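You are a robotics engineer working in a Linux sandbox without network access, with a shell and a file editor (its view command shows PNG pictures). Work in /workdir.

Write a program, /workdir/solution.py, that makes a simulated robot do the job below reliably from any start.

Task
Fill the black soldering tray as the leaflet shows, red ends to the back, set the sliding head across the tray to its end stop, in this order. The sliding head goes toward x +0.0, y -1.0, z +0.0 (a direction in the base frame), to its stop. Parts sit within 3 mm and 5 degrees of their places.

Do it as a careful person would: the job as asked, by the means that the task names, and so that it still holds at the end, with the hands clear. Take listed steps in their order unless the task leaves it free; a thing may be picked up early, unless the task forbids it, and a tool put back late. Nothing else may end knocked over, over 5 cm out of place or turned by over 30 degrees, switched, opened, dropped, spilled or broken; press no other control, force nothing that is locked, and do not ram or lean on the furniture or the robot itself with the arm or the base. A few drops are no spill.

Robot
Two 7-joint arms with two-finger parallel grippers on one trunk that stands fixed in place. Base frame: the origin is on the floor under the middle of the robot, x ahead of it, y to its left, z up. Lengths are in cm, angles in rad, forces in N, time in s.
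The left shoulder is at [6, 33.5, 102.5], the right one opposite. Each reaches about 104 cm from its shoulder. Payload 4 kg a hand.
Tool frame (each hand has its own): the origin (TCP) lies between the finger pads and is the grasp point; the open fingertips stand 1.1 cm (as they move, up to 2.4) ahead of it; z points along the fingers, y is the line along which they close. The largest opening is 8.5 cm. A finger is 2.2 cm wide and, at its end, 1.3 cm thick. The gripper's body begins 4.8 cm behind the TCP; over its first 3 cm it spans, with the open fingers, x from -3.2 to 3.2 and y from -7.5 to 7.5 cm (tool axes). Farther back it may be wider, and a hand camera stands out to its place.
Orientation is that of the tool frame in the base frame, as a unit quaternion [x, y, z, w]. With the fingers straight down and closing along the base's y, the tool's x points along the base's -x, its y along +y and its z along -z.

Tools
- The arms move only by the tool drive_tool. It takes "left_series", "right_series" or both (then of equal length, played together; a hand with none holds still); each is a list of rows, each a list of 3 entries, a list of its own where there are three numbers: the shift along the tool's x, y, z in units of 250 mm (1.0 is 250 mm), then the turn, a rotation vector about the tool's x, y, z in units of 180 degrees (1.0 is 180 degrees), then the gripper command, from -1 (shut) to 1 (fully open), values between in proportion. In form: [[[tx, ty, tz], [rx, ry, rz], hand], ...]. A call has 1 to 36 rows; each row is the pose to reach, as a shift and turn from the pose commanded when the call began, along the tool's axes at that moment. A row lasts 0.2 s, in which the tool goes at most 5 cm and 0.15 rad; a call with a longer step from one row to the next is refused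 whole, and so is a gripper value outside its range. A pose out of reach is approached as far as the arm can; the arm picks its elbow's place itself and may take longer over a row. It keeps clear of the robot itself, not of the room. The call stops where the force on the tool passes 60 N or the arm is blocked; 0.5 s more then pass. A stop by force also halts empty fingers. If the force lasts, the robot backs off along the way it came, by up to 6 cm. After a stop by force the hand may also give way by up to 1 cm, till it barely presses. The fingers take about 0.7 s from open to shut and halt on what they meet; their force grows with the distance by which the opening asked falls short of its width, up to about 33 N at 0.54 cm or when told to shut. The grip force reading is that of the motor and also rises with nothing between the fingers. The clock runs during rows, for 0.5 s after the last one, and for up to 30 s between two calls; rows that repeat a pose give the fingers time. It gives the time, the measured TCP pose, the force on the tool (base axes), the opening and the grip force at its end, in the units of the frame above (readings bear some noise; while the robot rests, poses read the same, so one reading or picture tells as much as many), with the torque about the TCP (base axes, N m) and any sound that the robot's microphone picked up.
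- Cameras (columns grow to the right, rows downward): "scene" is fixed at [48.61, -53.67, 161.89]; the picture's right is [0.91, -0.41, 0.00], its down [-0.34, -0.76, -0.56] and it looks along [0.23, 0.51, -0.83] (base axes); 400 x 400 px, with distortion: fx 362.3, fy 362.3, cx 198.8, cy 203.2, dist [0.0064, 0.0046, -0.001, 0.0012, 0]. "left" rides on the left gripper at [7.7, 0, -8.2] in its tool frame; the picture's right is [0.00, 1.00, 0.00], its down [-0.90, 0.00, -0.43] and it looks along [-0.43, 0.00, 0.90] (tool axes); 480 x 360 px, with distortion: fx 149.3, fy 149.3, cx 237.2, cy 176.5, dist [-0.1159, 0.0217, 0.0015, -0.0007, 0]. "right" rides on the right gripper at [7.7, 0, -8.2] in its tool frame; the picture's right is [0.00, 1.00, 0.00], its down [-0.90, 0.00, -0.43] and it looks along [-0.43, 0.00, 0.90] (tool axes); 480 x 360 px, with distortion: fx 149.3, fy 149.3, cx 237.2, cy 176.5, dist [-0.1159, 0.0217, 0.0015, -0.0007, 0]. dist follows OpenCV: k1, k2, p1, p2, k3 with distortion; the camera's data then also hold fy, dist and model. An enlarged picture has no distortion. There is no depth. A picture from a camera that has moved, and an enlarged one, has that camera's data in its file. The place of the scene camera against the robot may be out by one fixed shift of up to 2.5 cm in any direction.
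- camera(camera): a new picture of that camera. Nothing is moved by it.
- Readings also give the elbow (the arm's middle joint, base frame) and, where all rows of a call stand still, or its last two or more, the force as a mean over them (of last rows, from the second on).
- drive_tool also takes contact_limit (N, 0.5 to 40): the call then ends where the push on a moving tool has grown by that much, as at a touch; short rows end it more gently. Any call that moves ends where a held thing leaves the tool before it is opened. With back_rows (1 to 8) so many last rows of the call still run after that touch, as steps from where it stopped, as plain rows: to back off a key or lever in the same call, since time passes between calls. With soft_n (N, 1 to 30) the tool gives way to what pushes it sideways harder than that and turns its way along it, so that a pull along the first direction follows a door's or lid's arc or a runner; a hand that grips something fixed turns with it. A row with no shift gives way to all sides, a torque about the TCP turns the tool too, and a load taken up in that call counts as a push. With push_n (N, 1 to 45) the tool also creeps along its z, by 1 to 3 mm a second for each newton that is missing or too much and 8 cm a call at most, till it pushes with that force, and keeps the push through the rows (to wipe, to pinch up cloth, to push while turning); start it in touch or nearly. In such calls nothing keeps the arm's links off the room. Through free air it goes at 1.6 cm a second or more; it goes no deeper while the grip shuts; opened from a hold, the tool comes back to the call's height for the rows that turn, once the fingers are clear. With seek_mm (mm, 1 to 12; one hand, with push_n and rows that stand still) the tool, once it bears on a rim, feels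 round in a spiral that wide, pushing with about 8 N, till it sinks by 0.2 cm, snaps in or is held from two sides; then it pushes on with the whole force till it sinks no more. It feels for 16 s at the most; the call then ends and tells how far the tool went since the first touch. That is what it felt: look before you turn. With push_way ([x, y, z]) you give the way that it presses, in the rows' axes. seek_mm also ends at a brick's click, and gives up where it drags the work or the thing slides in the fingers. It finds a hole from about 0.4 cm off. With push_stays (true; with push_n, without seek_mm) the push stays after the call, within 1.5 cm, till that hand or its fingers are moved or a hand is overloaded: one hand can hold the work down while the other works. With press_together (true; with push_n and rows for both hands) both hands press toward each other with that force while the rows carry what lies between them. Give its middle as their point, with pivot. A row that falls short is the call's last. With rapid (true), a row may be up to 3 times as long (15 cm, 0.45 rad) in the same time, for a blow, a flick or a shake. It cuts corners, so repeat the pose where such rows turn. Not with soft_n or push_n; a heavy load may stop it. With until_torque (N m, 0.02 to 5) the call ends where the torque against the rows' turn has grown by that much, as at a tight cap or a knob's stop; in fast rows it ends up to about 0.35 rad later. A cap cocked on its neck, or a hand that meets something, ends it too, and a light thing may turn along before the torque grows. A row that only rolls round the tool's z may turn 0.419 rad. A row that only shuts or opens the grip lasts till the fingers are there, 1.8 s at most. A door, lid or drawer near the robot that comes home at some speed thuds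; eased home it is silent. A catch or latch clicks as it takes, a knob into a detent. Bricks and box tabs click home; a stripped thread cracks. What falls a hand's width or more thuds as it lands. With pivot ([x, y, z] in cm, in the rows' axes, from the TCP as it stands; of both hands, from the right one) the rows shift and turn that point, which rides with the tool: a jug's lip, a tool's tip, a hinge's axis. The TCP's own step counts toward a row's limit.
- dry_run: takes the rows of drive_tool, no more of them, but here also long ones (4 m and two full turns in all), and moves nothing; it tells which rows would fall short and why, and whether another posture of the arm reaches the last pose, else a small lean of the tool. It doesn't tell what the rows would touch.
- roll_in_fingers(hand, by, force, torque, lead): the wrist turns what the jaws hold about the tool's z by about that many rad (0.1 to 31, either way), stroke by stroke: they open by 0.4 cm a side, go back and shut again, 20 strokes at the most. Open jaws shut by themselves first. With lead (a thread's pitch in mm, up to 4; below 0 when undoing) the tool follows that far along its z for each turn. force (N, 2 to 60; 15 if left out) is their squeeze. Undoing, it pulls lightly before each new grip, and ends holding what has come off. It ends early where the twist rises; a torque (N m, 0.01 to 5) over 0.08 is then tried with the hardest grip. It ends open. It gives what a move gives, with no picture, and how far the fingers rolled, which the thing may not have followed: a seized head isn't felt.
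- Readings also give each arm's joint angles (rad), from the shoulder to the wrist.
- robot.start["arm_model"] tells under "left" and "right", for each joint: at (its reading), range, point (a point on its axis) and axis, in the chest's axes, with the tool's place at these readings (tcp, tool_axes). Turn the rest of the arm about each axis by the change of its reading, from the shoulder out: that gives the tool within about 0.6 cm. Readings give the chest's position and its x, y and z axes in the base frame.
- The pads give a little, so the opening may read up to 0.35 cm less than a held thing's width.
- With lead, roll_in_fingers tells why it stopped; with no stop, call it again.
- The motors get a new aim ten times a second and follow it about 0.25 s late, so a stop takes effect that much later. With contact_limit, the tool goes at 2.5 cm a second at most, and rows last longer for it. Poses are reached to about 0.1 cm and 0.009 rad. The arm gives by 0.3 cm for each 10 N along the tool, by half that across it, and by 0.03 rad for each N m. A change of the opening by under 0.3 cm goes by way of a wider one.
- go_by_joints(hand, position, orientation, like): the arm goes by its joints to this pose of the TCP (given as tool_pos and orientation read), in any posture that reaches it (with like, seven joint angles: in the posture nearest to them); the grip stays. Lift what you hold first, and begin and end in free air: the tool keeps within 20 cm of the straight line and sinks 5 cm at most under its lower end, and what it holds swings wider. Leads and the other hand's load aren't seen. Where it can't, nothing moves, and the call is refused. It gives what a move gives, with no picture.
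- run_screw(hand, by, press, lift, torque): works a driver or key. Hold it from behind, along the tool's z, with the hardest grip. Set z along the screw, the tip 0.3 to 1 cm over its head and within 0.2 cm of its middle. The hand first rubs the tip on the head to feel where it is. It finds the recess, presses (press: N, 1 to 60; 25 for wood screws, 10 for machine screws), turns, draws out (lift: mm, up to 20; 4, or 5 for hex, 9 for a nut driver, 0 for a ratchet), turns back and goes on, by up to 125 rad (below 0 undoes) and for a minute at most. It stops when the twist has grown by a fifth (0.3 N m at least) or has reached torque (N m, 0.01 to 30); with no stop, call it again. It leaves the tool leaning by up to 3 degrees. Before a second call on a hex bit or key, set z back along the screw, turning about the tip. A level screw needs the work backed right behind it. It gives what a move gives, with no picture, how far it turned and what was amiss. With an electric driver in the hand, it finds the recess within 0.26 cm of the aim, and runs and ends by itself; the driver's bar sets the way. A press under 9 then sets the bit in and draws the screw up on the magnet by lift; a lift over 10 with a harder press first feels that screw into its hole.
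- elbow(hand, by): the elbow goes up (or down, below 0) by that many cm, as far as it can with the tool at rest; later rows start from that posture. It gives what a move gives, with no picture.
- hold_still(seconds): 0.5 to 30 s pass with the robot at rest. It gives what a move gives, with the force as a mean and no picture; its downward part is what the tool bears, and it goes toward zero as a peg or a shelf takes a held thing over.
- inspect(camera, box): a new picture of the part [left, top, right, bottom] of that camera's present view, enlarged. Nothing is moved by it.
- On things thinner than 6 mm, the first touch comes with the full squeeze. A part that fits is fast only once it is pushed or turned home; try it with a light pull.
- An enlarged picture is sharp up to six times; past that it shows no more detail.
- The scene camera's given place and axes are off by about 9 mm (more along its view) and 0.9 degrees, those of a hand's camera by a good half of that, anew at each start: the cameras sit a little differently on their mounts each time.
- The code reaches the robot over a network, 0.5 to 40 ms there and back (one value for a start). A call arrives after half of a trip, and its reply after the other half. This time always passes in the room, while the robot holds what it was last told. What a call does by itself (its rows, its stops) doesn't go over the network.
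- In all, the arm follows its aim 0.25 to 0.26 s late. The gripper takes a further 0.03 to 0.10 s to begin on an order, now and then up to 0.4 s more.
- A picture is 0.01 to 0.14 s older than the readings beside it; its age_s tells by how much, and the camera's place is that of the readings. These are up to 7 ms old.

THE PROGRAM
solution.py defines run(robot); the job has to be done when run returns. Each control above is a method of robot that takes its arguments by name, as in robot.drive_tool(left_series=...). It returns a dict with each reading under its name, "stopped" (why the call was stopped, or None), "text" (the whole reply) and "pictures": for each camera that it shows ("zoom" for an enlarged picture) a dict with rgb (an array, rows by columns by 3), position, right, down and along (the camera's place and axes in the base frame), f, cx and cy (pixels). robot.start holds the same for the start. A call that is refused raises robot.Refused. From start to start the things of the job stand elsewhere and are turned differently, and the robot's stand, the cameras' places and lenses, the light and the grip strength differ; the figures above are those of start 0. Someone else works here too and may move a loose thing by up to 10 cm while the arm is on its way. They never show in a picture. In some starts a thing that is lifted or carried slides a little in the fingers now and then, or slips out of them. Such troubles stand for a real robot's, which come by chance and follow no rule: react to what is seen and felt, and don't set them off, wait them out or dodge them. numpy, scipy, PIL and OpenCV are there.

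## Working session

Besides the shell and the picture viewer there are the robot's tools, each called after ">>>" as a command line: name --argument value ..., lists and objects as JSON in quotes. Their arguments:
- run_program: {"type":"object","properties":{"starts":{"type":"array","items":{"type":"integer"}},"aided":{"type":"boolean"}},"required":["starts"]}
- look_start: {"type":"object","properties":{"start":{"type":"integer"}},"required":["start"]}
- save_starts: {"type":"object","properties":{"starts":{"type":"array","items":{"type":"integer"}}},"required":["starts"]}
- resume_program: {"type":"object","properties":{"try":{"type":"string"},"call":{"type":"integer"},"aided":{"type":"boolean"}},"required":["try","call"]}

Start 0 reads:
time: 0.0
left_tool_pos: [41.13, 20.75, 113.82]
left_orientation: [0.0, 1.0, 0.0, 0.0]
left_ft_force: [-0.7, -0.9, 0.1]
left_ft_torque: [-0.01, 0.01, -0.01]
left_gripper_width: 8.53
left_grasp_force: 0.0
left_joint angles: [0.0, 0.161, -0.41, 1.401, 0.063, 1.592, 2.738]
left_elbow: [12.54, 33.59, 143.92]
right_tool_pos: [36.27, -10.06, 113.86]
right_orientation: [0.0, 1.0, 0.0, 0.0]
right_ft_force: [-0.2, -0.1, -0.1]
right_ft_torque: [0.01, -0.03, 0.01]
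right_gripper_width: 8.52
right_grasp_force: 0.0
right_joint angles: [0.567, 0.159, -0.094, 1.389, 0.014, 1.595, 2.48]
right_elbow: [12.0, -29.77, 143.94]
chest position: [-0.05, 0.1, 102.44]
chest axes: [[1.0, 0.0, 0.0], [0.0, 1.0, 0.0], [0.0, 0.0, 1.0]]
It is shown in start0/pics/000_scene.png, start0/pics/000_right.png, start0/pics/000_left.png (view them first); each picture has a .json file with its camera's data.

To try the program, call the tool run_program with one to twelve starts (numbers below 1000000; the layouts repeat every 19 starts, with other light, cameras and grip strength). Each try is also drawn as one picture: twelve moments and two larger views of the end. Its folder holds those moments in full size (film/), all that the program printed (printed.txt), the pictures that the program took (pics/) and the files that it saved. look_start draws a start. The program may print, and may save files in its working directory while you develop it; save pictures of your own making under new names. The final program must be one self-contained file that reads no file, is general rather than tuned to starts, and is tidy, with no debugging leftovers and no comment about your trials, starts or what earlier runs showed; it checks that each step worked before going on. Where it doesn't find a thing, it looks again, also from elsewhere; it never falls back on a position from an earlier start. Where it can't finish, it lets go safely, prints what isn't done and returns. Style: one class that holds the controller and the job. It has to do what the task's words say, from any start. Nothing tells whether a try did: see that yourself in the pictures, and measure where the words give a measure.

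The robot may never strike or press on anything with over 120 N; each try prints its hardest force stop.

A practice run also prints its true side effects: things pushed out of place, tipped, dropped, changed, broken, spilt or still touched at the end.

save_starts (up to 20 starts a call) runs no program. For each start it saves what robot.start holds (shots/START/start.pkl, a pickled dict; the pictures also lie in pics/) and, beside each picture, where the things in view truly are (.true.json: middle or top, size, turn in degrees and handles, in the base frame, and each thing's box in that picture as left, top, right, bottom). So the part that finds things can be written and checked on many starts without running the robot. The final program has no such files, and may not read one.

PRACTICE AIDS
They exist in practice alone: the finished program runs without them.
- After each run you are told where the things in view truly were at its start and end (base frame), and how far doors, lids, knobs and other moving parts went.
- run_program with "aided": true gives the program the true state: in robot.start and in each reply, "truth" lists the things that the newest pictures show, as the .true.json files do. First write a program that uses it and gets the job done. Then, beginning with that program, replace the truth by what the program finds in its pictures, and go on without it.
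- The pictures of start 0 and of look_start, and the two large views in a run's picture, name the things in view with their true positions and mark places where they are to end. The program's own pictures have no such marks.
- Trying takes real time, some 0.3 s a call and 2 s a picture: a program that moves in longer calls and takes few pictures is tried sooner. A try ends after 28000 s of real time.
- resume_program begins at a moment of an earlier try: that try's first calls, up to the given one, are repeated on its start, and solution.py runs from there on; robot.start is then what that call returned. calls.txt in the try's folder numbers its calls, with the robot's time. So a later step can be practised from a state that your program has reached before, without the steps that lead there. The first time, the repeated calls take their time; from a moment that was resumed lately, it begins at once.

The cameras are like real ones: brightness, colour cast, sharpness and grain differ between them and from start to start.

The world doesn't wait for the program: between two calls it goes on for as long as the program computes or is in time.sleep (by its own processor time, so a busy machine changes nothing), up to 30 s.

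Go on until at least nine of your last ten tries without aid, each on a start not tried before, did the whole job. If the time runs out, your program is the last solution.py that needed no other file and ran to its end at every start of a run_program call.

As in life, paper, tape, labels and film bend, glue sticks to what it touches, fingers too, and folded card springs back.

```bash
cd /workdir; ls -laR . | head -50; cat start0/pics/*.json; nproc; python3 -V
```

```text
.:
total 16
drwxr-xr-x  4 agent agent 4096 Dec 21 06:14 .
drwxr-xr-x 22 root  root  4096 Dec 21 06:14 ..
drwxr-xr-x  2 agent agent 4096 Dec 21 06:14 pics
drwxr-xr-x  3 agent agent 4096 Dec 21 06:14 start0

./pics:
total 8
drwxr-xr-x 2 agent agent 4096 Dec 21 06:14 .
drwxr-xr-x 4 agent agent 4096 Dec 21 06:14 ..

./start0:
total 12
drwxr-xr-x 3 agent agent 4096 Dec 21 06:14 .
drwxr-xr-x 4 agent agent 4096 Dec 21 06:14 ..
drwxr-xr-x 2 agent agent 4096 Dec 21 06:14 pics

./start0/pics:
total 748
drwxr-xr-x 2 agent agent   4096 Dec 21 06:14 .
drwxr-xr-x 3 agent agent   4096 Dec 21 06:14 ..
-rw-r--r-- 1 agent agent    270 Jan  1  1970 000_left.json
-rw-r--r-- 1 agent agent 242613 Jan  1  1970 000_left.png
-rw-r--r-- 1 agent agent    270 Jan  1  1970 000_right.json
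-rw-r--r-- 1 agent agent 223353 Jan  1  1970 000_right.png
-rw-r--r-- 1 agent agent    268 Jan  1  1970 000_scene.json
-rw-r--r-- 1 agent agent 271666 Jan  1  1970 000_scene.png
{"position": [33.44, 20.65, 121.78], "right": [-0.0004, 1.0, -0.0002], "down": [0.9022, 0.0006, 0.4312], "along": [0.4312, 0.0, -0.9022], "f": 149.3, "cx": 237.2, "cy": 176.5, "fy": 149.3, "dist": [-0.1159, 0.0217, 0.0015, -0.0007, 0], "model": "radial", "age_s": 0.092}{"position": [28.45, -10.1, 122.12], "right": [0.0003, 1.0, 0.0], "down": [0.9026, -0.0003, 0.4305], "along": [0.4305, -0.0001, -0.9026], "f": 149.3, "cx": 237.2, "cy": 176.5, "fy": 149.3, "dist": [-0.1159, 0.0217, 0.0015, -0.0007, 0], "model": "radial", "age_s": 0.084}{"position": [48.61, -53.67, 161.89], "right": [0.91, -0.4147, 0.0], "down": [-0.345, -0.757, -0.555], "along": [0.2302, 0.505, -0.8319], "f": 362.3, "cx": 198.8, "cy": 203.2, "fy": 362.3, "dist": [0.0064, 0.0046, -0.001, 0.0012, 0], "model": "radial", "age_s": 0.085}2
Python 3.13.15
```

View /workdir/start0/pics/000_scene.png

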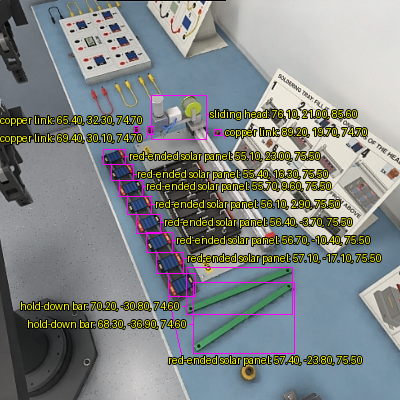

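View /workdir/start0/pics/000_right.png

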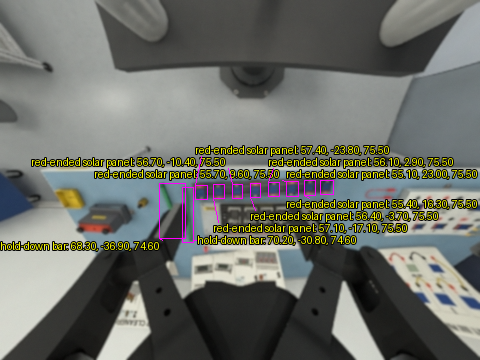

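View /workdir/start0/pics/000_left.png

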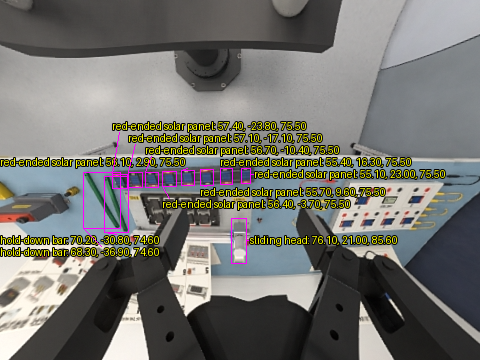

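>>> save_starts --starts '[0,1,2,3,4,5,6,7,8,9,10,11,12,13,14,15,16,17,18]'

```text
shots/0: start.pkl, pics/000_scene.true.json, pics/000_right.true.json, pics/000_left.true.json
shots/1: start.pkl, pics/000_scene.true.json, pics/000_right.true.json, pics/000_left.true.json
shots/2: start.pkl, pics/000_scene.true.json, pics/000_right.true.json, pics/000_left.true.json
shots/3: start.pkl, pics/000_scene.true.json, pics/000_right.true.json, pics/000_left.true.json
shots/4: start.pkl, pics/000_scene.true.json, pics/000_right.true.json, pics/000_left.true.json
shots/5: start.pkl, pics/000_scene.true.json, pics/000_right.true.json, pics/000_left.true.json
shots/6: start.pkl, pics/000_scene.true.json, pics/000_right.true.json, pics/000_left.true.json
shots/7: start.pkl, pics/000_scene.true.json, pics/000_right.true.json, pics/000_left.true.json
shots/8: start.pkl, pics/000_scene.true.json, pics/000_right.true.json, pics/000_left.true.json
shots/9: start.pkl, pics/000_scene.true.json, pics/000_right.true.json, pics/000_left.true.json
shots/10: start.pkl, pics/000_scene.true.json, pics/000_right.true.json, pics/000_left.true.json
shots/11: start.pkl, pics/000_scene.true.json, pics/000_right.true.json, pics/000_left.true.json
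shots/12: start.pkl, pics/000_scene.true.json, pics/000_right.true.json, pics/000_left.true.json
shots/13: start.pkl, pics/000_scene.true.json, pics/000_right.true.json, pics/000_left.true.json
shots/14: start.pkl, pics/000_scene.true.json, pics/000_right.true.json, pics/000_left.true.json
shots/15: start.pkl, pics/000_scene.true.json, pics/000_right.true.json, pics/000_left.true.json
shots/16: start.pkl, pics/000_scene.true.json, pics/000_right.true.json, pics/000_left.true.json
shots/17: start.pkl, pics/000_scene.true.json, pics/000_right.true.json, pics/000_left.true.json
shots/18: start.pkl, pics/000_scene.true.json, pics/000_right.true.json, pics/000_left.true.json
```

>>> look_start --start 1

```text
time: 0.0
left_tool_pos: [46.0, 29.19, 110.26]
left_orientation: [0.0, 1.0, 0.0, -0.001]
left_ft_force: [-0.9, 0.3, 0.3]
left_ft_torque: [-0.03, -0.02, 0.02]
left_gripper_width: 8.52
left_grasp_force: 0.1
left_joint angles: [2.353, -0.787, 1.3, 1.468, 0.785, 1.834, 2.243]
left_elbow: [27.76, 53.05, 132.54]
right_tool_pos: [44.28, -12.36, 109.57]
right_orientation: [0.0, 1.0, 0.0, 0.0]
right_ft_force: [-0.1, -1.0, 0.0]
right_ft_torque: [0.05, -0.03, 0.02]
right_gripper_width: 8.52
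right_grasp_force: 0.1
right_joint angles: [0.112, 0.347, -0.569, 1.332, 0.185, 1.515, 2.478]
right_elbow: [20.15, -31.93, 141.97]
chest position: [-0.07, 0.04, 102.55]
chest axes: [[1.0, 0.0, 0.0], [0.0, 1.0, 0.0], [0.0, 0.0, 1.0]]
pictures: runs/002_start1/pics/000_scene.png, runs/002_start1/pics/000_right.png, runs/002_start1/pics/000_left.png
```

```bash
cd /workdir; ls shots/0 shots/0/pics; cat shots/0/pics/000_scene.true.json; echo; python3 -c "
import pickle
d=pickle.load(open('shots/0/start.pkl','rb'))
for k,v in d.items():
    if k=='pictures':
        for c,p in v.items(): print(c,{a:(b.shape if a=='rgb' else b) for a,b in p.items()})
    else: print(k,':',v)
"
python3 -c "
from PIL import Image
im=Image.new('RGB',(1600,1600))
for i in range(16):
    im.paste(Image.open(f'shots/{i}/pics/000_scene.png'),((i%4)*400,(i//4)*400))
im.save('/tmp/all.png')
Image.open('shots/0/pics/000_scene.png').resize((1200,1200),Image.LANCZOS).save('/tmp/s0.png')
"
```

```text
shots/0:
pics
start.pkl

shots/0/pics:
000_left.json
000_left.png
000_left.true.json
000_right.json
000_right.png
000_right.true.json
000_scene.json
000_scene.png
000_scene.true.json
{"time_s": 0.0, "things": [{"name": "red-ended solar panel", "centre": [55.1, 23.0, 75.5], "size": [5.8, 3.6, 0.3], "yaw": -177.0, "tilt": 0, "foot_top_z": [75.4, 75.7], "box": [103, 149, 125, 164]}, {"name": "red-ended solar panel", "centre": [55.4, 16.3, 75.5], "size": [5.8, 3.6, 0.3], "yaw": -175.0, "tilt": 0, "foot_top_z": [75.4, 75.7], "box": [111, 164, 133, 180]}, {"name": "red-ended solar panel", "centre": [55.7, 9.6, 75.5], "size": [5.8, 3.6, 0.3], "yaw": 4.0, "tilt": 0, "foot_top_z": [75.4, 75.7], "box": [119, 180, 142, 196]}, {"name": "red-ended solar panel", "centre": [56.1, 2.9, 75.5], "size": [5.8, 3.6, 0.3], "yaw":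 -178.0, "tilt": 0, "foot_top_z": [75.4, 75.7], "box": [127, 196, 151, 214]}, {"name": "red-ended solar panel", "centre": [56.4, -3.7, 75.5], "size": [5.8, 3.6, 0.3], "yaw": 2.0, "tilt": 0, "foot_top_z": [75.4, 75.7], "box": [136, 214, 160, 233]}, {"name": "red-ended solar panel", "centre": [56.7, -10.4, 75.5], "size": [5.8, 3.6, 0.3], "yaw": -177.0, "tilt": 0, "foot_top_z": [75.4, 75.7], "box": [146, 232, 172, 252]}, {"name": "red-ended solar panel", "centre": [57.1, -17.1, 75.5], "size": [5.8, 3.6, 0.3], "yaw": -179.0, "tilt": 0, "foot_top_z": [75.4, 75.7], "box": [156, 252, 183, 273]}, {"name": "red-ended solar panel", "centre": [57.4, -23.8, 75.5], "size": [5.8, 3.6, 0.3], "yaw": 3.0, "tilt": 0, "foot_top_z": [75.4, 75.7], "box": [168, 273, 195, 296]}, {"name": "copper link", "centre": [65.4, 32.3, 74.7], "size": [1.4, 1.9, 1.4], "yaw": -24.0, "tilt": 0, "foot_top_z": [74.0, 75.4], "box": [134, 126, 138, 132]}, {"name": "copper link", "centre": [69.4, 30.1, 74.7], "size": [1.4, 1.9, 1.4], "yaw": 9.0, "tilt": 0, "foot_top_z": [74.0, 75.4], "box": [147, 126, 153, 134]}, {"name": "copper link", "centre": [89.2, 19.7, 74.7], "size": [1.4, 1.9, 1.4], "yaw": 36.0, "tilt": 0, "foot_top_z": [74.0, 75.4], "box": [214, 129, 221, 135]}, {"name": "hold-down bar", "centre": [70.2, -30.8, 74.6], "size": [28.2, 1.4, 1.2], "yaw": -3.0, "tilt": 0, "foot_top_z": [74.0, 75.2], "box": [186, 267, 292, 314]}, {"name": "hold-down bar", "centre": [68.3, -36.9, 74.6], "size": [28.2, 1.4, 1.2], "yaw": 7.0, "tilt": 0, "foot_top_z": [74.0, 75.2], "box": [193, 282, 294, 353]}, {"name": "sliding head", "centre": [76.1, 21.0, 85.6], "handles": [[70.5, 21.0, 91.2]], "moves": "slides", "axis": [0.0, -1.0, 0.0], "now": 0.0, "shut_open": [0.0, 41.0], "box": [151, 95, 206, 139]}]}
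stopped : None
text : time: 0.0
left_tool_pos: [41.13, 20.75, 113.82]
left_orientation: [0.0, 1.0, 0.0, 0.0]
left_ft_force: [-0.7, -0.9, 0.1]
left_ft_torque: [-0.01, 0.01, -0.01]
left_gripper_width: 8.53
left_grasp_force: 0.0
left_joint angles: [0.0, 0.161, -0.41, 1.401, 0.063, 1.592, 2.738]
left_elbow: [12.54, 33.59, 143.92]
right_tool_pos: [36.27, -10.06, 113.86]
right_orientation: [0.0, 1.0, 0.0, 0.0]
right_ft_force: [-0.2, -0.1, -0.1]
right_ft_torque: [0.01, -0.03, 0.01]
right_gripper_width: 8.52
right_grasp_force: 0.0
right_joint angles: [0.567, 0.159, -0.094, 1.389, 0.014, 1.595, 2.48]
right_elbow: [12.0, -29.77, 143.94]
chest position: [-0.05, 0.1, 102.44]
chest axes: [[1.0, 0.0, 0.0], [0.0, 1.0, 0.0], [0.0, 0.0, 1.0]]
time : 0.0
left_tool_pos : [41.13, 20.75, 113.82]
left_orientation : [0.0, 1.0, 0.0, 0.0]
left_ft_force : [-0.7, -0.9, 0.1]
left_ft_torque : [-0.01, 0.01, -0.01]
left_gripper_width : 8.53
left_grasp_force : 0.0
left_joint angles : [0.0, 0.161, -0.41, 1.401, 0.063, 1.592, 2.738]
left_elbow : [12.54, 33.59, 143.92]
right_tool_pos : [36.27, -10.06, 113.86]
right_orientation : [0.0, 1.0, 0.0, 0.0]
right_ft_force : [-0.2, -0.1, -0.1]
right_ft_torque : [0.01, -0.03, 0.01]
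right_gripper_width : 8.52
right_grasp_force : 0.0
right_joint angles : [0.567, 0.159, -0.094, 1.389, 0.014, 1.595, 2.48]
right_elbow : [12.0, -29.77, 143.94]
chest position : [-0.05, 0.1, 102.44]
chest axes : [[1.0, 0.0, 0.0], [0.0, 1.0, 0.0], [0.0, 0.0, 1.0]]
scene {'position': array([ 48.61, -53.67, 161.89]), 'right': array([ 0.91  , -0.4147,  0.    ]), 'down': array([-0.345, -0.757, -0.555]), 'along': array([ 0.2302,  0.505 , -0.8319]), 'f': 362.3, 'cx': 198.8, 'cy': 203.2, 'fy': 362.3, 'dist': array([ 0.0064,  0.0046, -0.001 ,  0.0012,  0.    ]), 'model': 'radial', 'age_s': 0.085, 'rgb': (400, 400, 3)}
right {'position': array([ 28.45, -10.1 , 122.12]), 'right': array([3.e-04, 1.e+00, 0.e+00]), 'down': array([ 9.026e-01, -3.000e-04,  4.305e-01]), 'along': array([ 4.305e-01, -1.000e-04, -9.026e-01]), 'f': 149.3, 'cx': 237.2, 'cy': 176.5, 'fy': 149.3, 'dist': array([-0.1159,  0.0217,  0.0015, -0.0007,  0.    ]), 'model': 'radial', 'age_s': 0.084, 'rgb': (360, 480, 3)}
left {'position': array([ 33.44,  20.65, 121.78]), 'right': array([-4.e-04,  1.e+00, -2.e-04]), 'down': array([9.022e-01, 6.000e-04, 4.312e-01]), 'along': array([ 0.4312,  0.    , -0.9022]), 'f': 149.3, 'cx': 237.2, 'cy': 176.5, 'fy': 149.3, 'dist': array([-0.1159,  0.0217,  0.0015, -0.0007,  0.    ]), 'model': 'radial', 'age_s': 0.092, 'rgb': (360, 480, 3)}
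```

View /tmp/all.png

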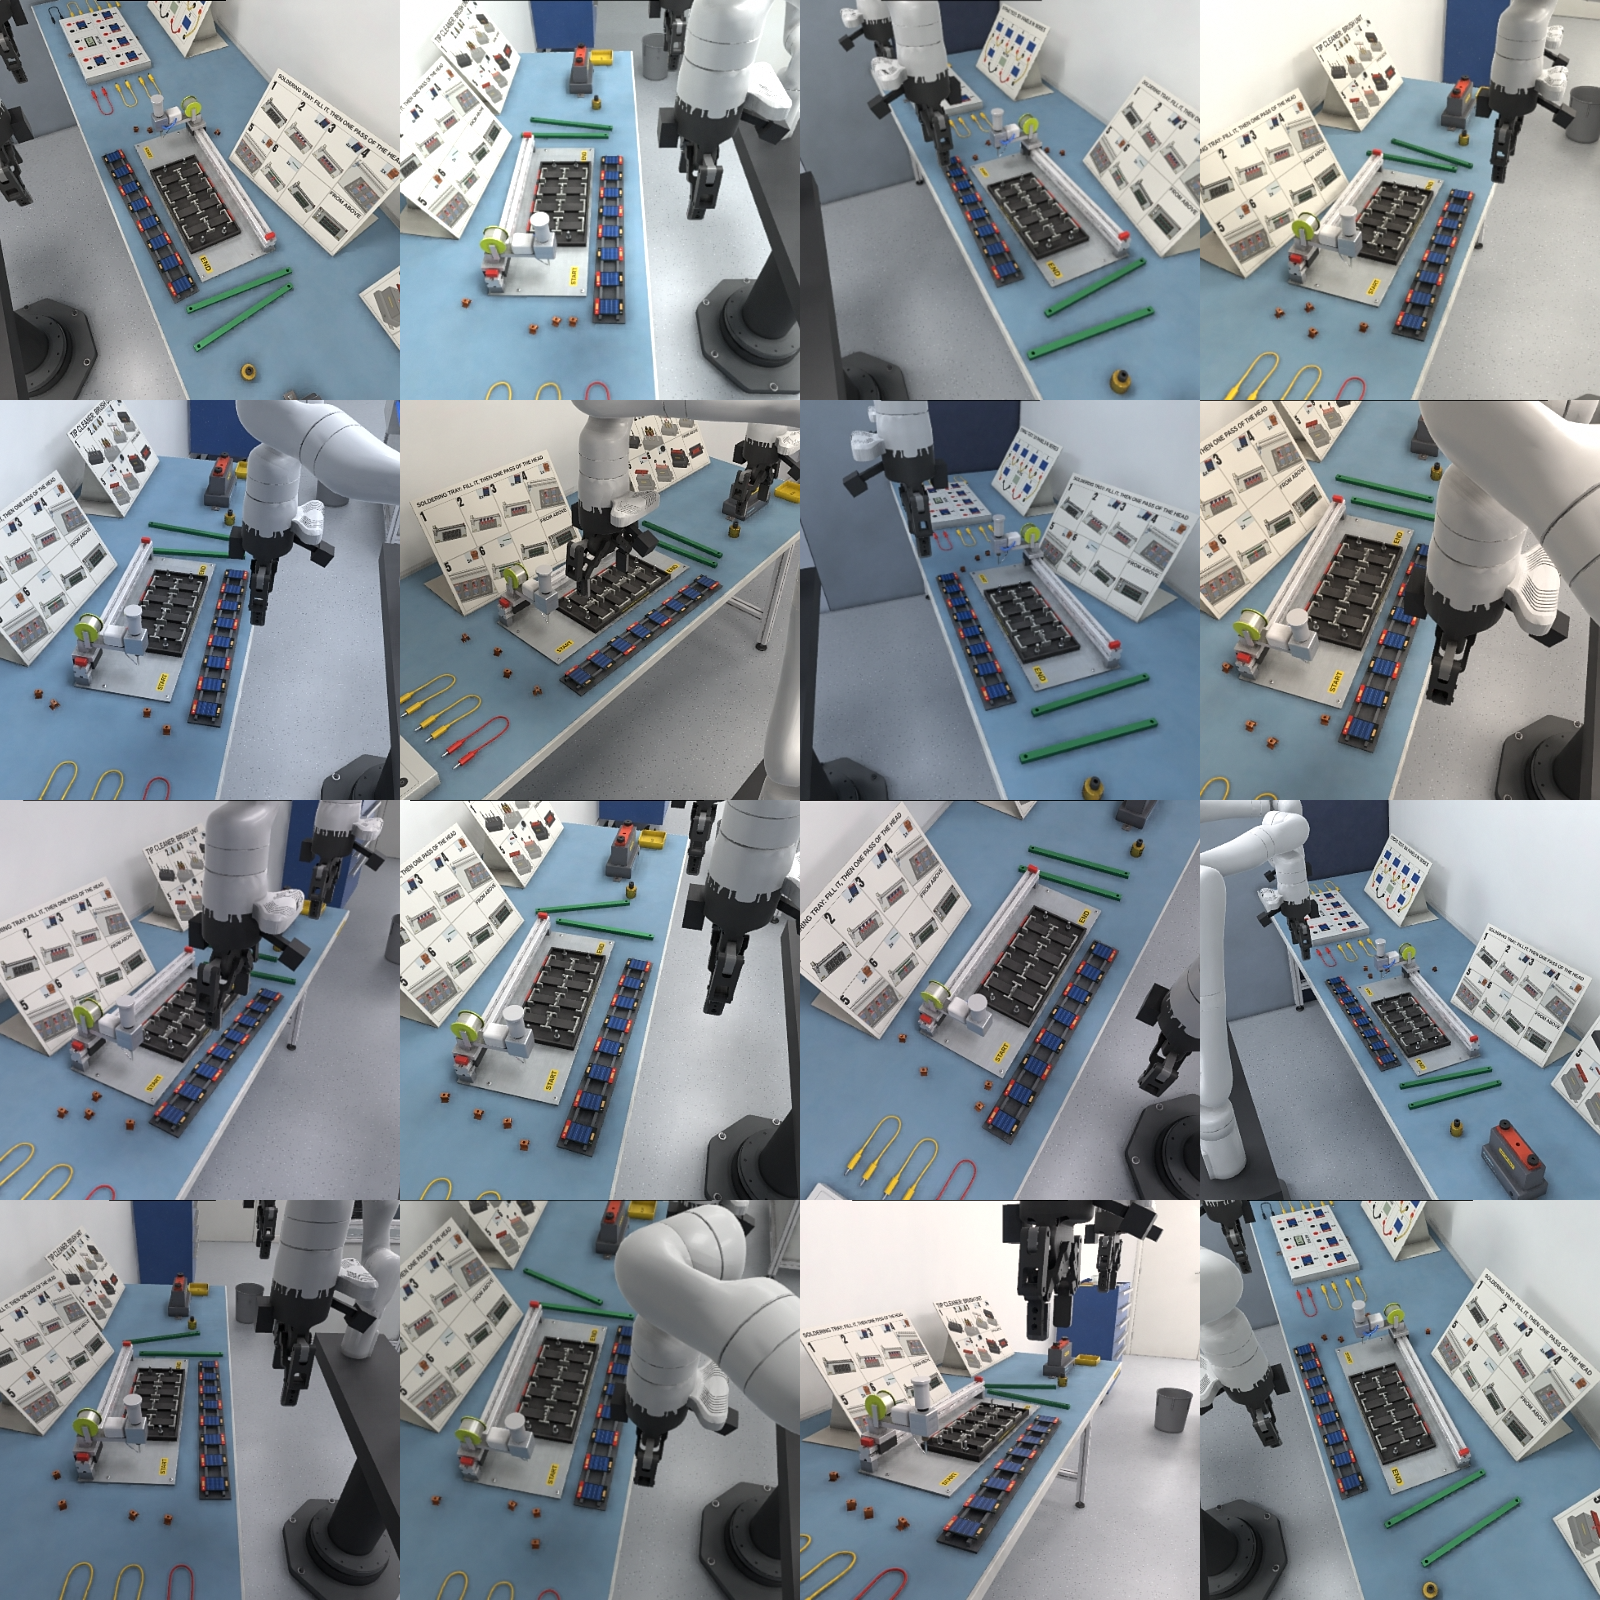

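View /tmp/s0.png

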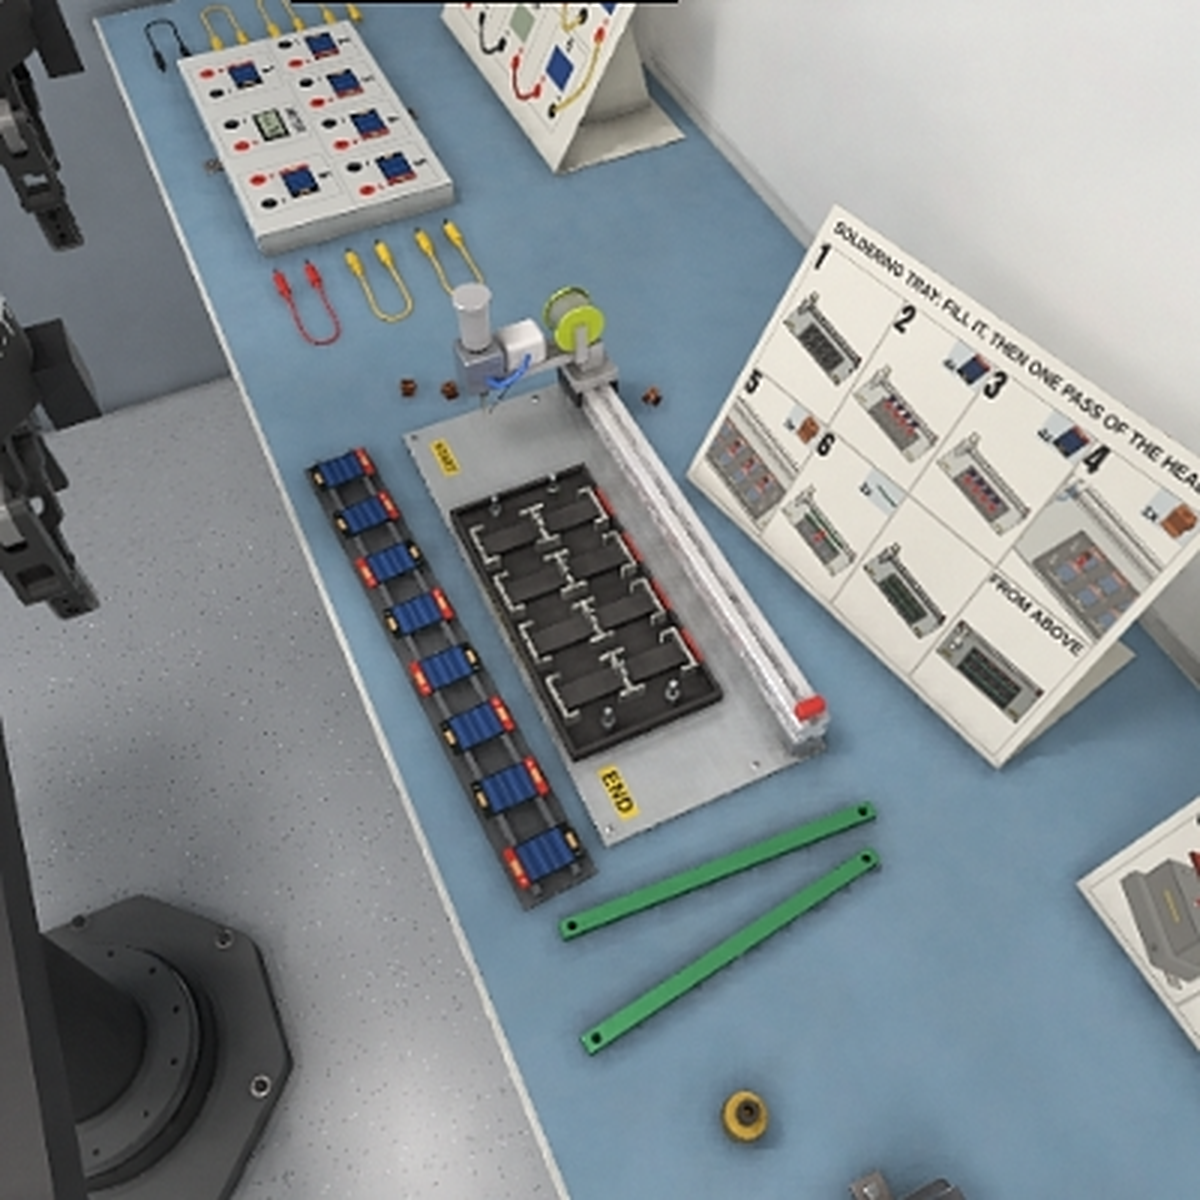

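```bash
cd /workdir; python3 -c "
import json,pickle
for s in range(19):
    T={}
    for c in ['scene','left','right']:
        for t in json.load(open(f'shots/{s}/pics/000_{c}.true.json'))['things']:
            T[(t['name'],tuple(t['centre']))]=t
    d=pickle.load(open(f'shots/{s}/start.pkl','rb'))
    print('---',s,d['left_tool_pos'],d['right_tool_pos'],d['chest position'], d['pictures']['scene']['position'], d['pictures']['scene']['f'], d['pictures']['left']['f'], d['pictures']['right']['f'])
    names=sorted(set(k[0] for k in T))
    for n in names:
        print('  ',n,[(k[1],t.get('yaw',t.get('axis'))) for k,t in T.items() if k[0]==n])
print(d.keys())
"

```

```text
--- 0 [41.13, 20.75, 113.82] [36.27, -10.06, 113.86] [-0.05, 0.1, 102.44] [ 48.61 -53.67 161.89] 362.3 149.3 149.3
   copper link [((65.4, 32.3, 74.7), -24.0), ((69.4, 30.1, 74.7), 9.0), ((89.2, 19.7, 74.7), 36.0)]
   hold-down bar [((70.2, -30.8, 74.6), -3.0), ((68.3, -36.9, 74.6), 7.0)]
   red-ended solar panel [((55.1, 23.0, 75.5), -177.0), ((55.4, 16.3, 75.5), -175.0), ((55.7, 9.6, 75.5), 4.0), ((56.1, 2.9, 75.5), -178.0), ((56.4, -3.7, 75.5), 2.0), ((56.7, -10.4, 75.5), -177.0), ((57.1, -17.1, 75.5), -179.0), ((57.4, -23.8, 75.5), 3.0)]
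   sliding head [((76.1, 21.0, 85.6), [0.0, -1.0, 0.0])]
--- 1 [46.0, 29.19, 110.26] [44.28, -12.36, 109.57] [-0.07, 0.04, 102.55] [ 57.51  67.38 147.83] 377.1 149.3 149.3
   copper link [((64.9, 31.8, 74.7), -13.0), ((68.4, 31.8, 74.7), -23.0), ((72.9, 33.5, 74.7), -14.0), ((88.3, 27.8, 74.7), -17.0)]
   hold-down bar [((72.2, -31.2, 74.6), -2.0), ((70.7, -37.6, 74.6), -11.0)]
   long panel board [((57.3, 5.6, 74.7), -91.0)]
   red-ended solar panel [((57.5, 29.0, 75.5), 179.0), ((57.5, 22.3, 75.5), -179.0), ((57.4, 15.6, 75.5), 0.0), ((57.3, 8.9, 75.5), 178.0), ((57.3, 2.2, 75.5), -2.0), ((57.2, -4.5, 75.5), 179.0), ((57.1, -11.2, 75.5), 177.0), ((57.0, -17.9, 75.5), -1.0)]
   sliding head [((76.1, 21.0, 85.6), [0.0, -1.0, 0.0])]
--- 2 [44.83, 30.63, 104.83] [45.38, -7.54, 105.88] [0.08, -0.05, 102.55] [ 32.05 -66.27 143.38] 364.2 149.3 149.3
   copper link [((66.0, 29.7, 74.7), 7.0), ((73.4, 36.1, 74.7), 27.0), ((89.3, 23.2, 74.7), -11.0), ((93.0, 19.5, 74.7), -8.0)]
   hold-down bar [((71.8, -29.1, 74.6), 5.0), ((64.3, -37.8, 74.6), -4.0)]
   long panel board [((56.4, 6.6, 74.7), -93.0)]
   red-ended solar panel [((57.7, 30.0, 75.5), 177.0), ((57.3, 23.3, 75.5), 179.0), ((56.9, 16.6, 75.5), -2.0), ((56.6, 9.9, 75.5), 176.0), ((56.2, 3.2, 75.5), -4.0), ((55.8, -3.5, 75.5), 177.0), ((55.4, -10.2, 75.5), 175.0), ((55.0, -16.8, 75.5), -3.0)]
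   sliding head [((76.1, 21.0, 85.6), [0.0, -1.0, 0.0])]
--- 3 [41.2, 20.3, 111.3] [44.38, -11.78, 107.31] [0.04, -0.05, 102.46] [ 31.22  99.7  159.85] 539.8 149.3 149.3
   copper link [((72.2, 36.9, 74.7), -15.0), ((63.2, 32.2, 74.7), -3.0), ((76.0, 31.1, 74.7), -32.0), ((81.2, 34.5, 74.7), -29.0)]
   hold-down bar [((74.5, -31.5, 74.6), -1.0), ((70.3, -38.1, 74.6), -13.0)]
   long panel board [((55.0, 5.0, 74.7), -88.0)]
   red-ended solar panel [((54.2, 28.4, 75.5), -178.0), ((54.4, 21.7, 75.5), -176.0), ((54.7, 15.0, 75.5), 3.0), ((54.9, 8.3, 75.5), -179.0), ((55.2, 1.6, 75.5), 1.0), ((55.4, -5.1, 75.5), -178.0), ((55.6, -11.8, 75.5), -180.0), ((55.9, -18.5, 75.5), 2.0)]
   sliding head [((76.1, 21.0, 85.6), [0.0, -1.0, 0.0])]
--- 4 [45.11, 30.37, 108.66] [44.44, -11.78, 105.66] [0.01, 0.0, 102.52] [ 41.82  99.39 164.33] 539.8 149.3 149.3
   copper link [((66.4, 29.6, 74.7), 8.0), ((61.3, 33.0, 74.7), 11.0), ((85.9, 31.7, 74.7), -33.0), ((90.4, 29.6, 74.7), 17.0)]
   hold-down bar [((68.9, -28.8, 74.6), 6.0), ((72.7, -39.9, 74.6), -6.0)]
   long panel board [((55.2, 3.6, 74.7), -88.0)]
   red-ended solar panel [((54.5, 27.0, 75.5), -178.0), ((54.7, 20.3, 75.5), -176.0), ((54.9, 13.6, 75.5), 3.0), ((55.1, 6.9, 75.5), -179.0), ((55.3, 0.2, 75.5), 1.0), ((55.5, -6.5, 75.5), -178.0), ((55.7, -13.2, 75.5), 180.0), ((56.0, -19.9, 75.5), 2.0)]
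   sliding head [((76.1, 21.0, 85.6), [0.0, -1.0, 0.0])]
--- 5 [45.68, 29.45, 108.94] [43.34, -15.19, 105.2] [0.04, -0.02, 102.54] [ -4.16  82.49 162.1 ] 539.8 149.3 149.3
   copper link [((60.2, 34.5, 74.7), -30.0), ((68.8, 35.4, 74.7), 24.0), ((75.8, 32.4, 74.7), 21.0), ((85.2, 34.6, 74.7), -12.0)]
   hold-down bar [((71.3, -29.2, 74.6), 5.0), ((73.0, -35.1, 74.6), 1.0)]
   long panel board [((55.1, 2.5, 74.7), -92.0)]
   red-ended solar panel [((55.7, 26.0, 75.5), 178.0), ((55.5, 19.3, 75.5), -180.0), ((55.4, 12.6, 75.5), -1.0), ((55.2, 5.9, 75.5), 177.0), ((55.0, -0.8, 75.5), -3.0), ((54.8, -7.5, 75.5), 178.0), ((54.6, -14.2, 75.5), 176.0), ((54.5, -20.9, 75.5), -2.0)]
   sliding head [((76.1, 21.0, 85.6), [0.0, -1.0, 0.0])]
--- 6 [48.12, 25.13, 105.81] [43.64, -14.47, 108.62] [0.04, 0.14, 102.44] [ 35.53 -75.52 139.31] 369.8 149.3 149.3
   copper link [((61.0, 28.5, 74.7), 9.0), ((67.6, 34.0, 74.7), 6.0), ((71.9, 36.0, 74.7), 1.0)]
   hold-down bar [((73.8, -29.8, 74.6), 1.0), ((67.7, -39.2, 74.6), -3.0)]
   long panel board [((54.8, 0.4, 74.7), -91.0)]
   red test lead [((59.5, 47.8, 74.3), None)]
   red-ended solar panel [((55.1, 23.9, 75.5), 179.0), ((55.0, 17.2, 75.5), -179.0), ((54.9, 10.5, 75.5), 0.0), ((54.8, 3.8, 75.5), 178.0), ((54.7, -2.9, 75.5), -2.0), ((54.6, -9.6, 75.5), 179.0), ((54.5, -16.3, 75.5), 177.0), ((54.5, -23.0, 75.5), -1.0)]
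   sliding head [((76.1, 21.0, 85.6), [0.0, -1.0, 0.0])]
--- 7 [43.96, 31.76, 111.56] [45.18, -8.06, 110.4] [0.03, -0.07, 102.58] [ 44.1   60.52 157.76] 462.8 149.3 149.3
   copper link [((71.9, 35.7, 74.7), -13.0), ((64.5, 28.8, 74.7), 2.0), ((87.3, 24.5, 74.7), -13.0), ((77.1, 34.0, 74.7), -5.0)]
   hold-down bar [((67.4, -30.8, 74.6), 0.0), ((74.8, -38.1, 74.6), -2.0)]
   long panel board [((57.2, 5.6, 74.7), -90.0)]
   red-ended solar panel [((57.4, 29.0, 75.5), 180.0), ((57.4, 22.3, 75.5), -178.0), ((57.3, 15.6, 75.5), 1.0), ((57.2, 8.9, 75.5), 179.0), ((57.2, 2.2, 75.5), -1.0), ((57.1, -4.5, 75.5), 180.0), ((57.1, -11.2, 75.5), 178.0), ((57.0, -17.9, 75.5), 0.0)]
   sliding head [((76.1, 21.0, 85.6), [0.0, -1.0, 0.0])]
--- 8 [47.52, 26.66, 105.07] [44.67, -11.53, 106.2] [-0.06, -0.05, 102.51] [ 30.04  70.18 140.88] 411.4 149.3 149.3
   copper link [((63.8, 31.8, 74.7), 25.0), ((77.1, 35.8, 74.7), 5.0), ((72.2, 33.6, 74.7), -2.0), ((73.9, 29.5, 74.7), -1.0)]
   hold-down bar [((65.2, -29.1, 74.6), 7.0), ((74.2, -39.7, 74.6), 3.0)]
   long panel board [((56.5, 3.4, 74.7), -93.0)]
   red-ended solar panel [((57.6, 26.8, 75.5), 177.0), ((57.3, 20.1, 75.5), 179.0), ((57.0, 13.4, 75.5), -2.0), ((56.7, 6.7, 75.5), 176.0), ((56.4, 0.0, 75.5), -4.0), ((56.1, -6.6, 75.5), 177.0), ((55.7, -13.3, 75.5), 175.0), ((55.4, -20.0, 75.5), -3.0)]
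   sliding head [((76.1, 21.0, 85.6), [0.0, -1.0, 0.0])]
--- 9 [39.99, 22.8, 110.84] [45.17, -8.68, 110.45] [-0.01, -0.02, 102.47] [ 46.23  64.84 150.77] 417.8 149.3 149.3
   copper link [((66.0, 34.9, 74.7), 8.0), ((70.6, 31.7, 74.7), 19.0), ((84.6, 29.6, 74.7), 16.0), ((76.7, 31.3, 74.7), -1.0)]
   hold-down bar [((66.5, -29.3, 74.6), -2.0), ((75.1, -38.1, 74.6), 23.0)]
   long panel board [((55.6, 7.5, 74.7), -93.0)]
   red-ended solar panel [((56.8, 30.9, 75.5), 177.0), ((56.5, 24.2, 75.5), 179.0), ((56.1, 17.5, 75.5), -2.0), ((55.8, 10.8, 75.5), 176.0), ((55.5, 4.2, 75.5), -4.0), ((55.1, -2.5, 75.5), 177.0), ((54.8, -9.2, 75.5), 175.0), ((54.5, -15.9, 75.5), -3.0)]
   sliding head [((76.1, 21.0, 85.6), [0.0, -1.0, 0.0])]
--- 10 [40.71, 21.5, 109.52] [36.95, -7.19, 114.1] [0.13, 0.05, 102.5] [ 47.72  47.32 166.41] 439.0 149.3 149.3
   copper link [((63.7, 33.4, 74.7), -12.0), ((64.3, 28.6, 74.7), 13.0), ((86.4, 28.9, 74.7), 23.0), ((77.9, 32.9, 74.7), 31.0)]
   hold-down bar [((73.8, -29.1, 74.6), 8.0), ((74.8, -36.9, 74.6), 9.0)]
   long panel board [((57.4, 10.4, 74.7), -91.0)]
   red-ended solar panel [((57.7, 33.8, 75.5), 179.0), ((57.6, 27.1, 75.5), -179.0), ((57.5, 20.4, 75.5), 0.0), ((57.4, 13.7, 75.5), 178.0), ((57.3, 7.0, 75.5), -2.0), ((57.3, 0.3, 75.5), 179.0), ((57.2, -6.4, 75.5), 177.0), ((57.1, -13.1, 75.5), -1.0)]
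   sliding head [((76.1, 21.0, 85.6), [0.0, -1.0, 0.0])]
--- 11 [47.53, 36.13, 107.28] [37.06, -6.26, 114.21] [-0.1, 0.02, 102.4] [  11.15 -127.12  185.28] 539.8 149.3 149.3
   copper link [((93.8, 24.6, 74.7), 18.0)]
   hold-down bar [((69.8, -29.3, 74.6), -9.0), ((68.9, -36.3, 74.6), -5.0)]
   red plug [((57.6, 55.2, 74.6), 0.0), ((61.4, 55.2, 74.6), 0.0)]
   red test lead [((59.5, 47.8, 74.3), None)]
   red-ended solar panel [((56.6, 31.5, 75.5), -180.0), ((56.6, 24.8, 75.5), -178.0), ((56.7, 18.1, 75.5), 1.0), ((56.7, 11.4, 75.5), 179.0), ((56.8, 4.7, 75.5), -1.0), ((56.8, -2.0, 75.5), -180.0), ((56.9, -8.7, 75.5), 178.0), ((57.0, -15.4, 75.5), 0.0)]
   sliding head [((76.1, 21.0, 85.6), [0.0, -1.0, 0.0])]
   yellow test lead [((68.5, 47.8, 74.3), None)]
--- 12 [44.6, 31.17, 107.11] [44.07, -13.22, 113.08] [-0.05, 0.06, 102.52] [ 54.47  74.4  139.16] 351.4 149.3 149.3
   copper link [((63.0, 34.5, 74.7), -13.0), ((70.2, 33.9, 74.7), -29.0), ((85.2, 32.1, 74.7), 27.0), ((89.2, 24.4, 74.7), 36.0)]
   hold-down bar [((65.2, -28.0, 74.6), 2.0), ((72.9, -38.7, 74.6), 18.0)]
   red test lead [((59.5, 47.8, 74.3), None)]
   red-ended solar panel [((53.7, 26.2, 75.5), -177.0), ((54.0, 19.5, 75.5), -175.0), ((54.3, 12.8, 75.5), 4.0), ((54.6, 6.1, 75.5), -178.0), ((54.9, -0.6, 75.5), 2.0), ((55.2, -7.3, 75.5), -177.0), ((55.5, -14.0, 75.5), -179.0), ((55.8, -20.6, 75.5), 3.0)]
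   sliding head [((76.1, 21.0, 85.6), [0.0, -1.0, 0.0])]
--- 13 [46.21, 28.74, 105.67] [44.27, -12.41, 105.73] [0.13, 0.01, 102.45] [ 47.93  59.27 158.57] 430.8 149.3 149.3
   copper link [((66.5, 29.8, 74.7), 24.0), ((64.8, 35.9, 74.7), 11.0), ((71.8, 29.3, 74.7), -15.0), ((87.7, 31.4, 74.7), 4.0)]
   hold-down bar [((70.1, -29.9, 74.6), 0.0), ((79.1, -39.0, 74.6), -21.0)]
   long panel board [((56.2, 0.2, 74.7), -90.0)]
   red-ended solar panel [((56.2, 23.6, 75.5), -180.0), ((56.2, 16.9, 75.5), -178.0), ((56.2, 10.2, 75.5), 1.0), ((56.2, 3.5, 75.5), 179.0), ((56.2, -3.2, 75.5), -1.0), ((56.3, -9.9, 75.5), -180.0), ((56.3, -16.6, 75.5), 178.0), ((56.3, -23.3, 75.5), 0.0)]
   sliding head [((76.1, 21.0, 85.6), [0.0, -1.0, 0.0])]
--- 14 [42.69, 33.71, 107.59] [44.33, -11.86, 109.22] [0.03, -0.01, 102.54] [ 30.16  77.87 115.25] 382.8 149.3 149.3
   copper link [((65.3, 35.7, 74.7), -20.0), ((72.2, 35.7, 74.7), 42.0), ((76.5, 35.2, 74.7), 37.0), ((86.6, 29.5, 74.7), 14.0)]
   hold-down bar [((68.4, -28.8, 74.6), -7.0), ((76.6, -38.9, 74.6), 21.0)]
   red test lead [((59.5, 47.8, 74.3), None)]
   red-ended solar panel [((55.0, 33.5, 75.5), -178.0), ((55.3, 26.8, 75.5), -176.0), ((55.6, 20.1, 75.5), 3.0), ((55.8, 13.4, 75.5), -179.0), ((56.1, 6.7, 75.5), 1.0), ((56.4, 0.0, 75.5), -178.0), ((56.7, -6.7, 75.5), -180.0), ((57.0, -13.4, 75.5), 2.0)]
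   sliding head [((76.1, 21.0, 85.6), [0.0, -1.0, 0.0])]
--- 15 [46.14, 28.66, 109.86] [43.19, -15.55, 105.92] [-0.01, 0.17, 102.63] [ 52.05 -58.48 166.04] 386.3 149.3 149.3
   copper link [((65.4, 29.5, 74.7), 23.0), ((60.7, 32.1, 74.7), 20.0), ((92.9, 22.7, 74.7), -21.0)]
   hold-down bar [((72.5, -29.7, 74.6), 8.0), ((77.1, -39.9, 74.6), 11.0)]
   long panel board [((53.8, 4.7, 74.7), -89.0)]
   red test lead [((59.5, 47.8, 74.3), None)]
   red-ended solar panel [((53.5, 28.2, 75.5), -179.0), ((53.6, 21.5, 75.5), -177.0), ((53.7, 14.8, 75.5), 2.0), ((53.8, 8.1, 75.5), 180.0), ((53.8, 1.4, 75.5), 0.0), ((53.9, -5.3, 75.5), -179.0), ((54.0, -12.0, 75.5), 179.0), ((54.1, -18.7, 75.5), 1.0)]
   sliding head [((76.1, 21.0, 85.6), [0.0, -1.0, 0.0])]
--- 16 [44.75, 30.92, 112.84] [44.43, -12.15, 111.21] [0.04, 0.02, 102.55] [ 63.68 -99.55 171.36] 505.0 149.3 149.3
   copper link [((61.3, 32.8, 74.7), -33.0), ((86.6, 24.9, 74.7), 1.0), ((90.5, 23.1, 74.7), -10.0)]
   hold-down bar [((68.4, -31.6, 74.6), 1.0), ((69.2, -39.9, 74.6), -9.0)]
   long panel board [((53.7, 0.4, 74.7), -90.0)]
   red test lead [((59.5, 47.8, 74.3), None)]
   red-ended solar panel [((53.6, 23.9, 75.5), -180.0), ((53.7, 17.2, 75.5), -178.0), ((53.7, 10.5, 75.5), 1.0), ((53.7, 3.8, 75.5), 179.0), ((53.7, -2.9, 75.5), -1.0), ((53.8, -9.6, 75.5), -180.0), ((53.8, -16.3, 75.5), 178.0), ((53.8, -23.0, 75.5), 0.0)]
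   sliding head [((76.1, 21.0, 85.6), [0.0, -1.0, 0.0])]
--- 17 [41.51, 19.85, 113.63] [44.85, -10.53, 106.56] [0.14, -0.04, 102.54] [ 36.87 -73.52 143.37] 379.9 149.3 149.3
   copper link [((73.4, 37.7, 74.7), -5.0), ((70.7, 32.8, 74.7), 20.0), ((67.3, 29.3, 74.7), 1.0)]
   hold-down bar [((68.8, -28.8, 74.6), -3.0), ((78.5, -39.4, 74.6), 20.0)]
   long panel board [((56.4, 1.9, 74.7), -90.0)]
   red-ended solar panel [((56.6, 25.3, 75.5), 180.0), ((56.6, 18.6, 75.5), -178.0), ((56.5, 11.9, 75.5), 1.0), ((56.5, 5.2, 75.5), 179.0), ((56.4, -1.5, 75.5), -1.0), ((56.4, -8.2, 75.5), 180.0), ((56.3, -14.9, 75.5), 178.0), ((56.3, -21.6, 75.5), 0.0)]
   sliding head [((76.1, 21.0, 85.6), [0.0, -1.0, 0.0])]
--- 18 [39.39, 23.77, 114.78] [45.22, -8.89, 107.46] [0.06, -0.02, 102.57] [ 37.91  76.75 141.18] 421.2 149.3 149.3
   copper link [((61.4, 30.2, 74.7), 2.0), ((75.8, 35.7, 74.7), -23.0), ((66.4, 32.4, 74.7), 1.0), ((73.6, 30.4, 74.7), 9.0)]
   hold-down bar [((71.7, -27.6, 74.6), -3.0), ((81.1, -35.6, 74.6), 3.0)]
   long panel board [((55.0, 9.3, 74.7), -89.0)]
   red-ended solar panel [((54.5, 32.7, 75.5), -179.0), ((54.7, 26.0, 75.5), -177.0), ((54.8, 19.3, 75.5), 2.0), ((55.0, 12.6, 75.5), -180.0), ((55.1, 5.9, 75.5), 0.0), ((55.3, -0.8, 75.5), -179.0), ((55.4, -7.5, 75.5), 179.0), ((55.6, -14.2, 75.5), 1.0)]
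   sliding head [((76.1, 21.0, 85.6), [0.0, -1.0, 0.0])]
dict_keys(['stopped', 'text', 'time', 'left_tool_pos', 'left_orientation', 'left_ft_force', 'left_ft_torque', 'left_gripper_width', 'left_grasp_force', 'left_joint angles', 'left_elbow', 'right_tool_pos', 'right_orientation', 'right_ft_force', 'right_ft_torque', 'right_gripper_width', 'right_grasp_force', 'right_joint angles', 'right_elbow', 'chest position', 'chest axes', 'pictures'])
```

View /workdir/runs/002_start1/pics/000_scene.png

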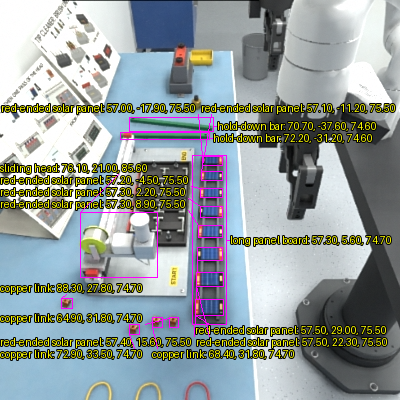

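```bash
mkdir -p /workdir/dev; cd /workdir; cat > dev/base.py <<'EOF'
import numpy as np, cv2, pickle
from scipy.spatial.transform import Rotation as Rot

def down(yaw=0.0, pitch=0.0):
    """fingers down; yaw about base z (deg); pitch>0 tips the fingers forward"""
    return (Rot.from_euler('z', yaw, degrees=True) * Rot.from_euler('y', -pitch, degrees=True) * Rot.from_quat([0,1,0,0]))

class Base:
    def __init__(s, robot):
        s.robot = robot; s.r = robot.start
        s.grip = {'left':1.0,'right':1.0}
        s.n=0
    def pose(s,h):
        return np.array(s.r[h+'_tool_pos'],float), Rot.from_quat(s.r[h+'_orientation'])
    def move(s,h,p,R=None,grip=None,step=4.0,turn=0.13,hold=1,**kw):
        p0,R0=s.pose(h)
        R=R0 if R is None else R
        if grip is not None: s.grip[h]=grip
        d=R0.inv().apply(np.array(p,float)-p0); w=(R0.inv()*R).as_rotvec()
        n=max(1,int(np.ceil(max(np.linalg.norm(d)/step,np.linalg.norm(w)/turn))))
        rows=[[list(d*k/n/25),list(w*k/n/np.pi),s.grip[h]] for k in range(1,n+1)]
        rows+= [rows[-1]]*hold
        s.r=s.robot.drive_tool(**{h+'_series':rows},**kw)
        p1,R1=s.pose(h)
        print('move',h,np.round(p,2),'->',p1,'rot err',np.round((R.inv()*R1).as_rotvec(),4),s.r['stopped'],s.r[h+'_ft_force'],s.r[h+'_gripper_width'],'t',s.r['time'],list(s.r.get('pictures',{}).keys()))
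        return s.r
    def save(s,name,r,key):
        pic=r['pictures'][key]
        cv2.imwrite(name+'.png',pic['rgb'][:,:,::-1])
        pickle.dump({k:v for k,v in r.items()},open(name+'.pkl','wb'))
EOF
cat > solution.py <<'EOF'
import sys
exec(open('/workdir/dev/base.py').read())
def run(robot):
    b=Base(robot)
    print(robot.start.keys())
    print(robot.start.get('arm_model'))
    r=b.move('right',[70,-8,112],down(0,45))
    print(r['text'])
    r=robot.camera(camera='right'); b.save('leaf',r,'right'); print(r['text'])
    r=robot.inspect(camera='right',box=[120,60,360,240]); b.save('leafz',r,'zoom'); print(r['text']); print({k:(v if k!='rgb' else v.shape) for k,v in r['pictures']['zoom'].items()})
    r=b.move('right',[50,-20,112],down(0,0))
    r=b.move('left',[72,5,110],down(0,45))
    r=robot.camera(camera='left'); b.save('leafl',r,'left')
    for i,(u,v) in enumerate([(u,v) for v in (80,150) for u in (110,190,270)]):
        r=robot.inspect(camera='left',box=[u,v,u+100,v+90]); b.save(f'leaf{i}',r,'zoom')
EOF
```

```text
(no output)
```

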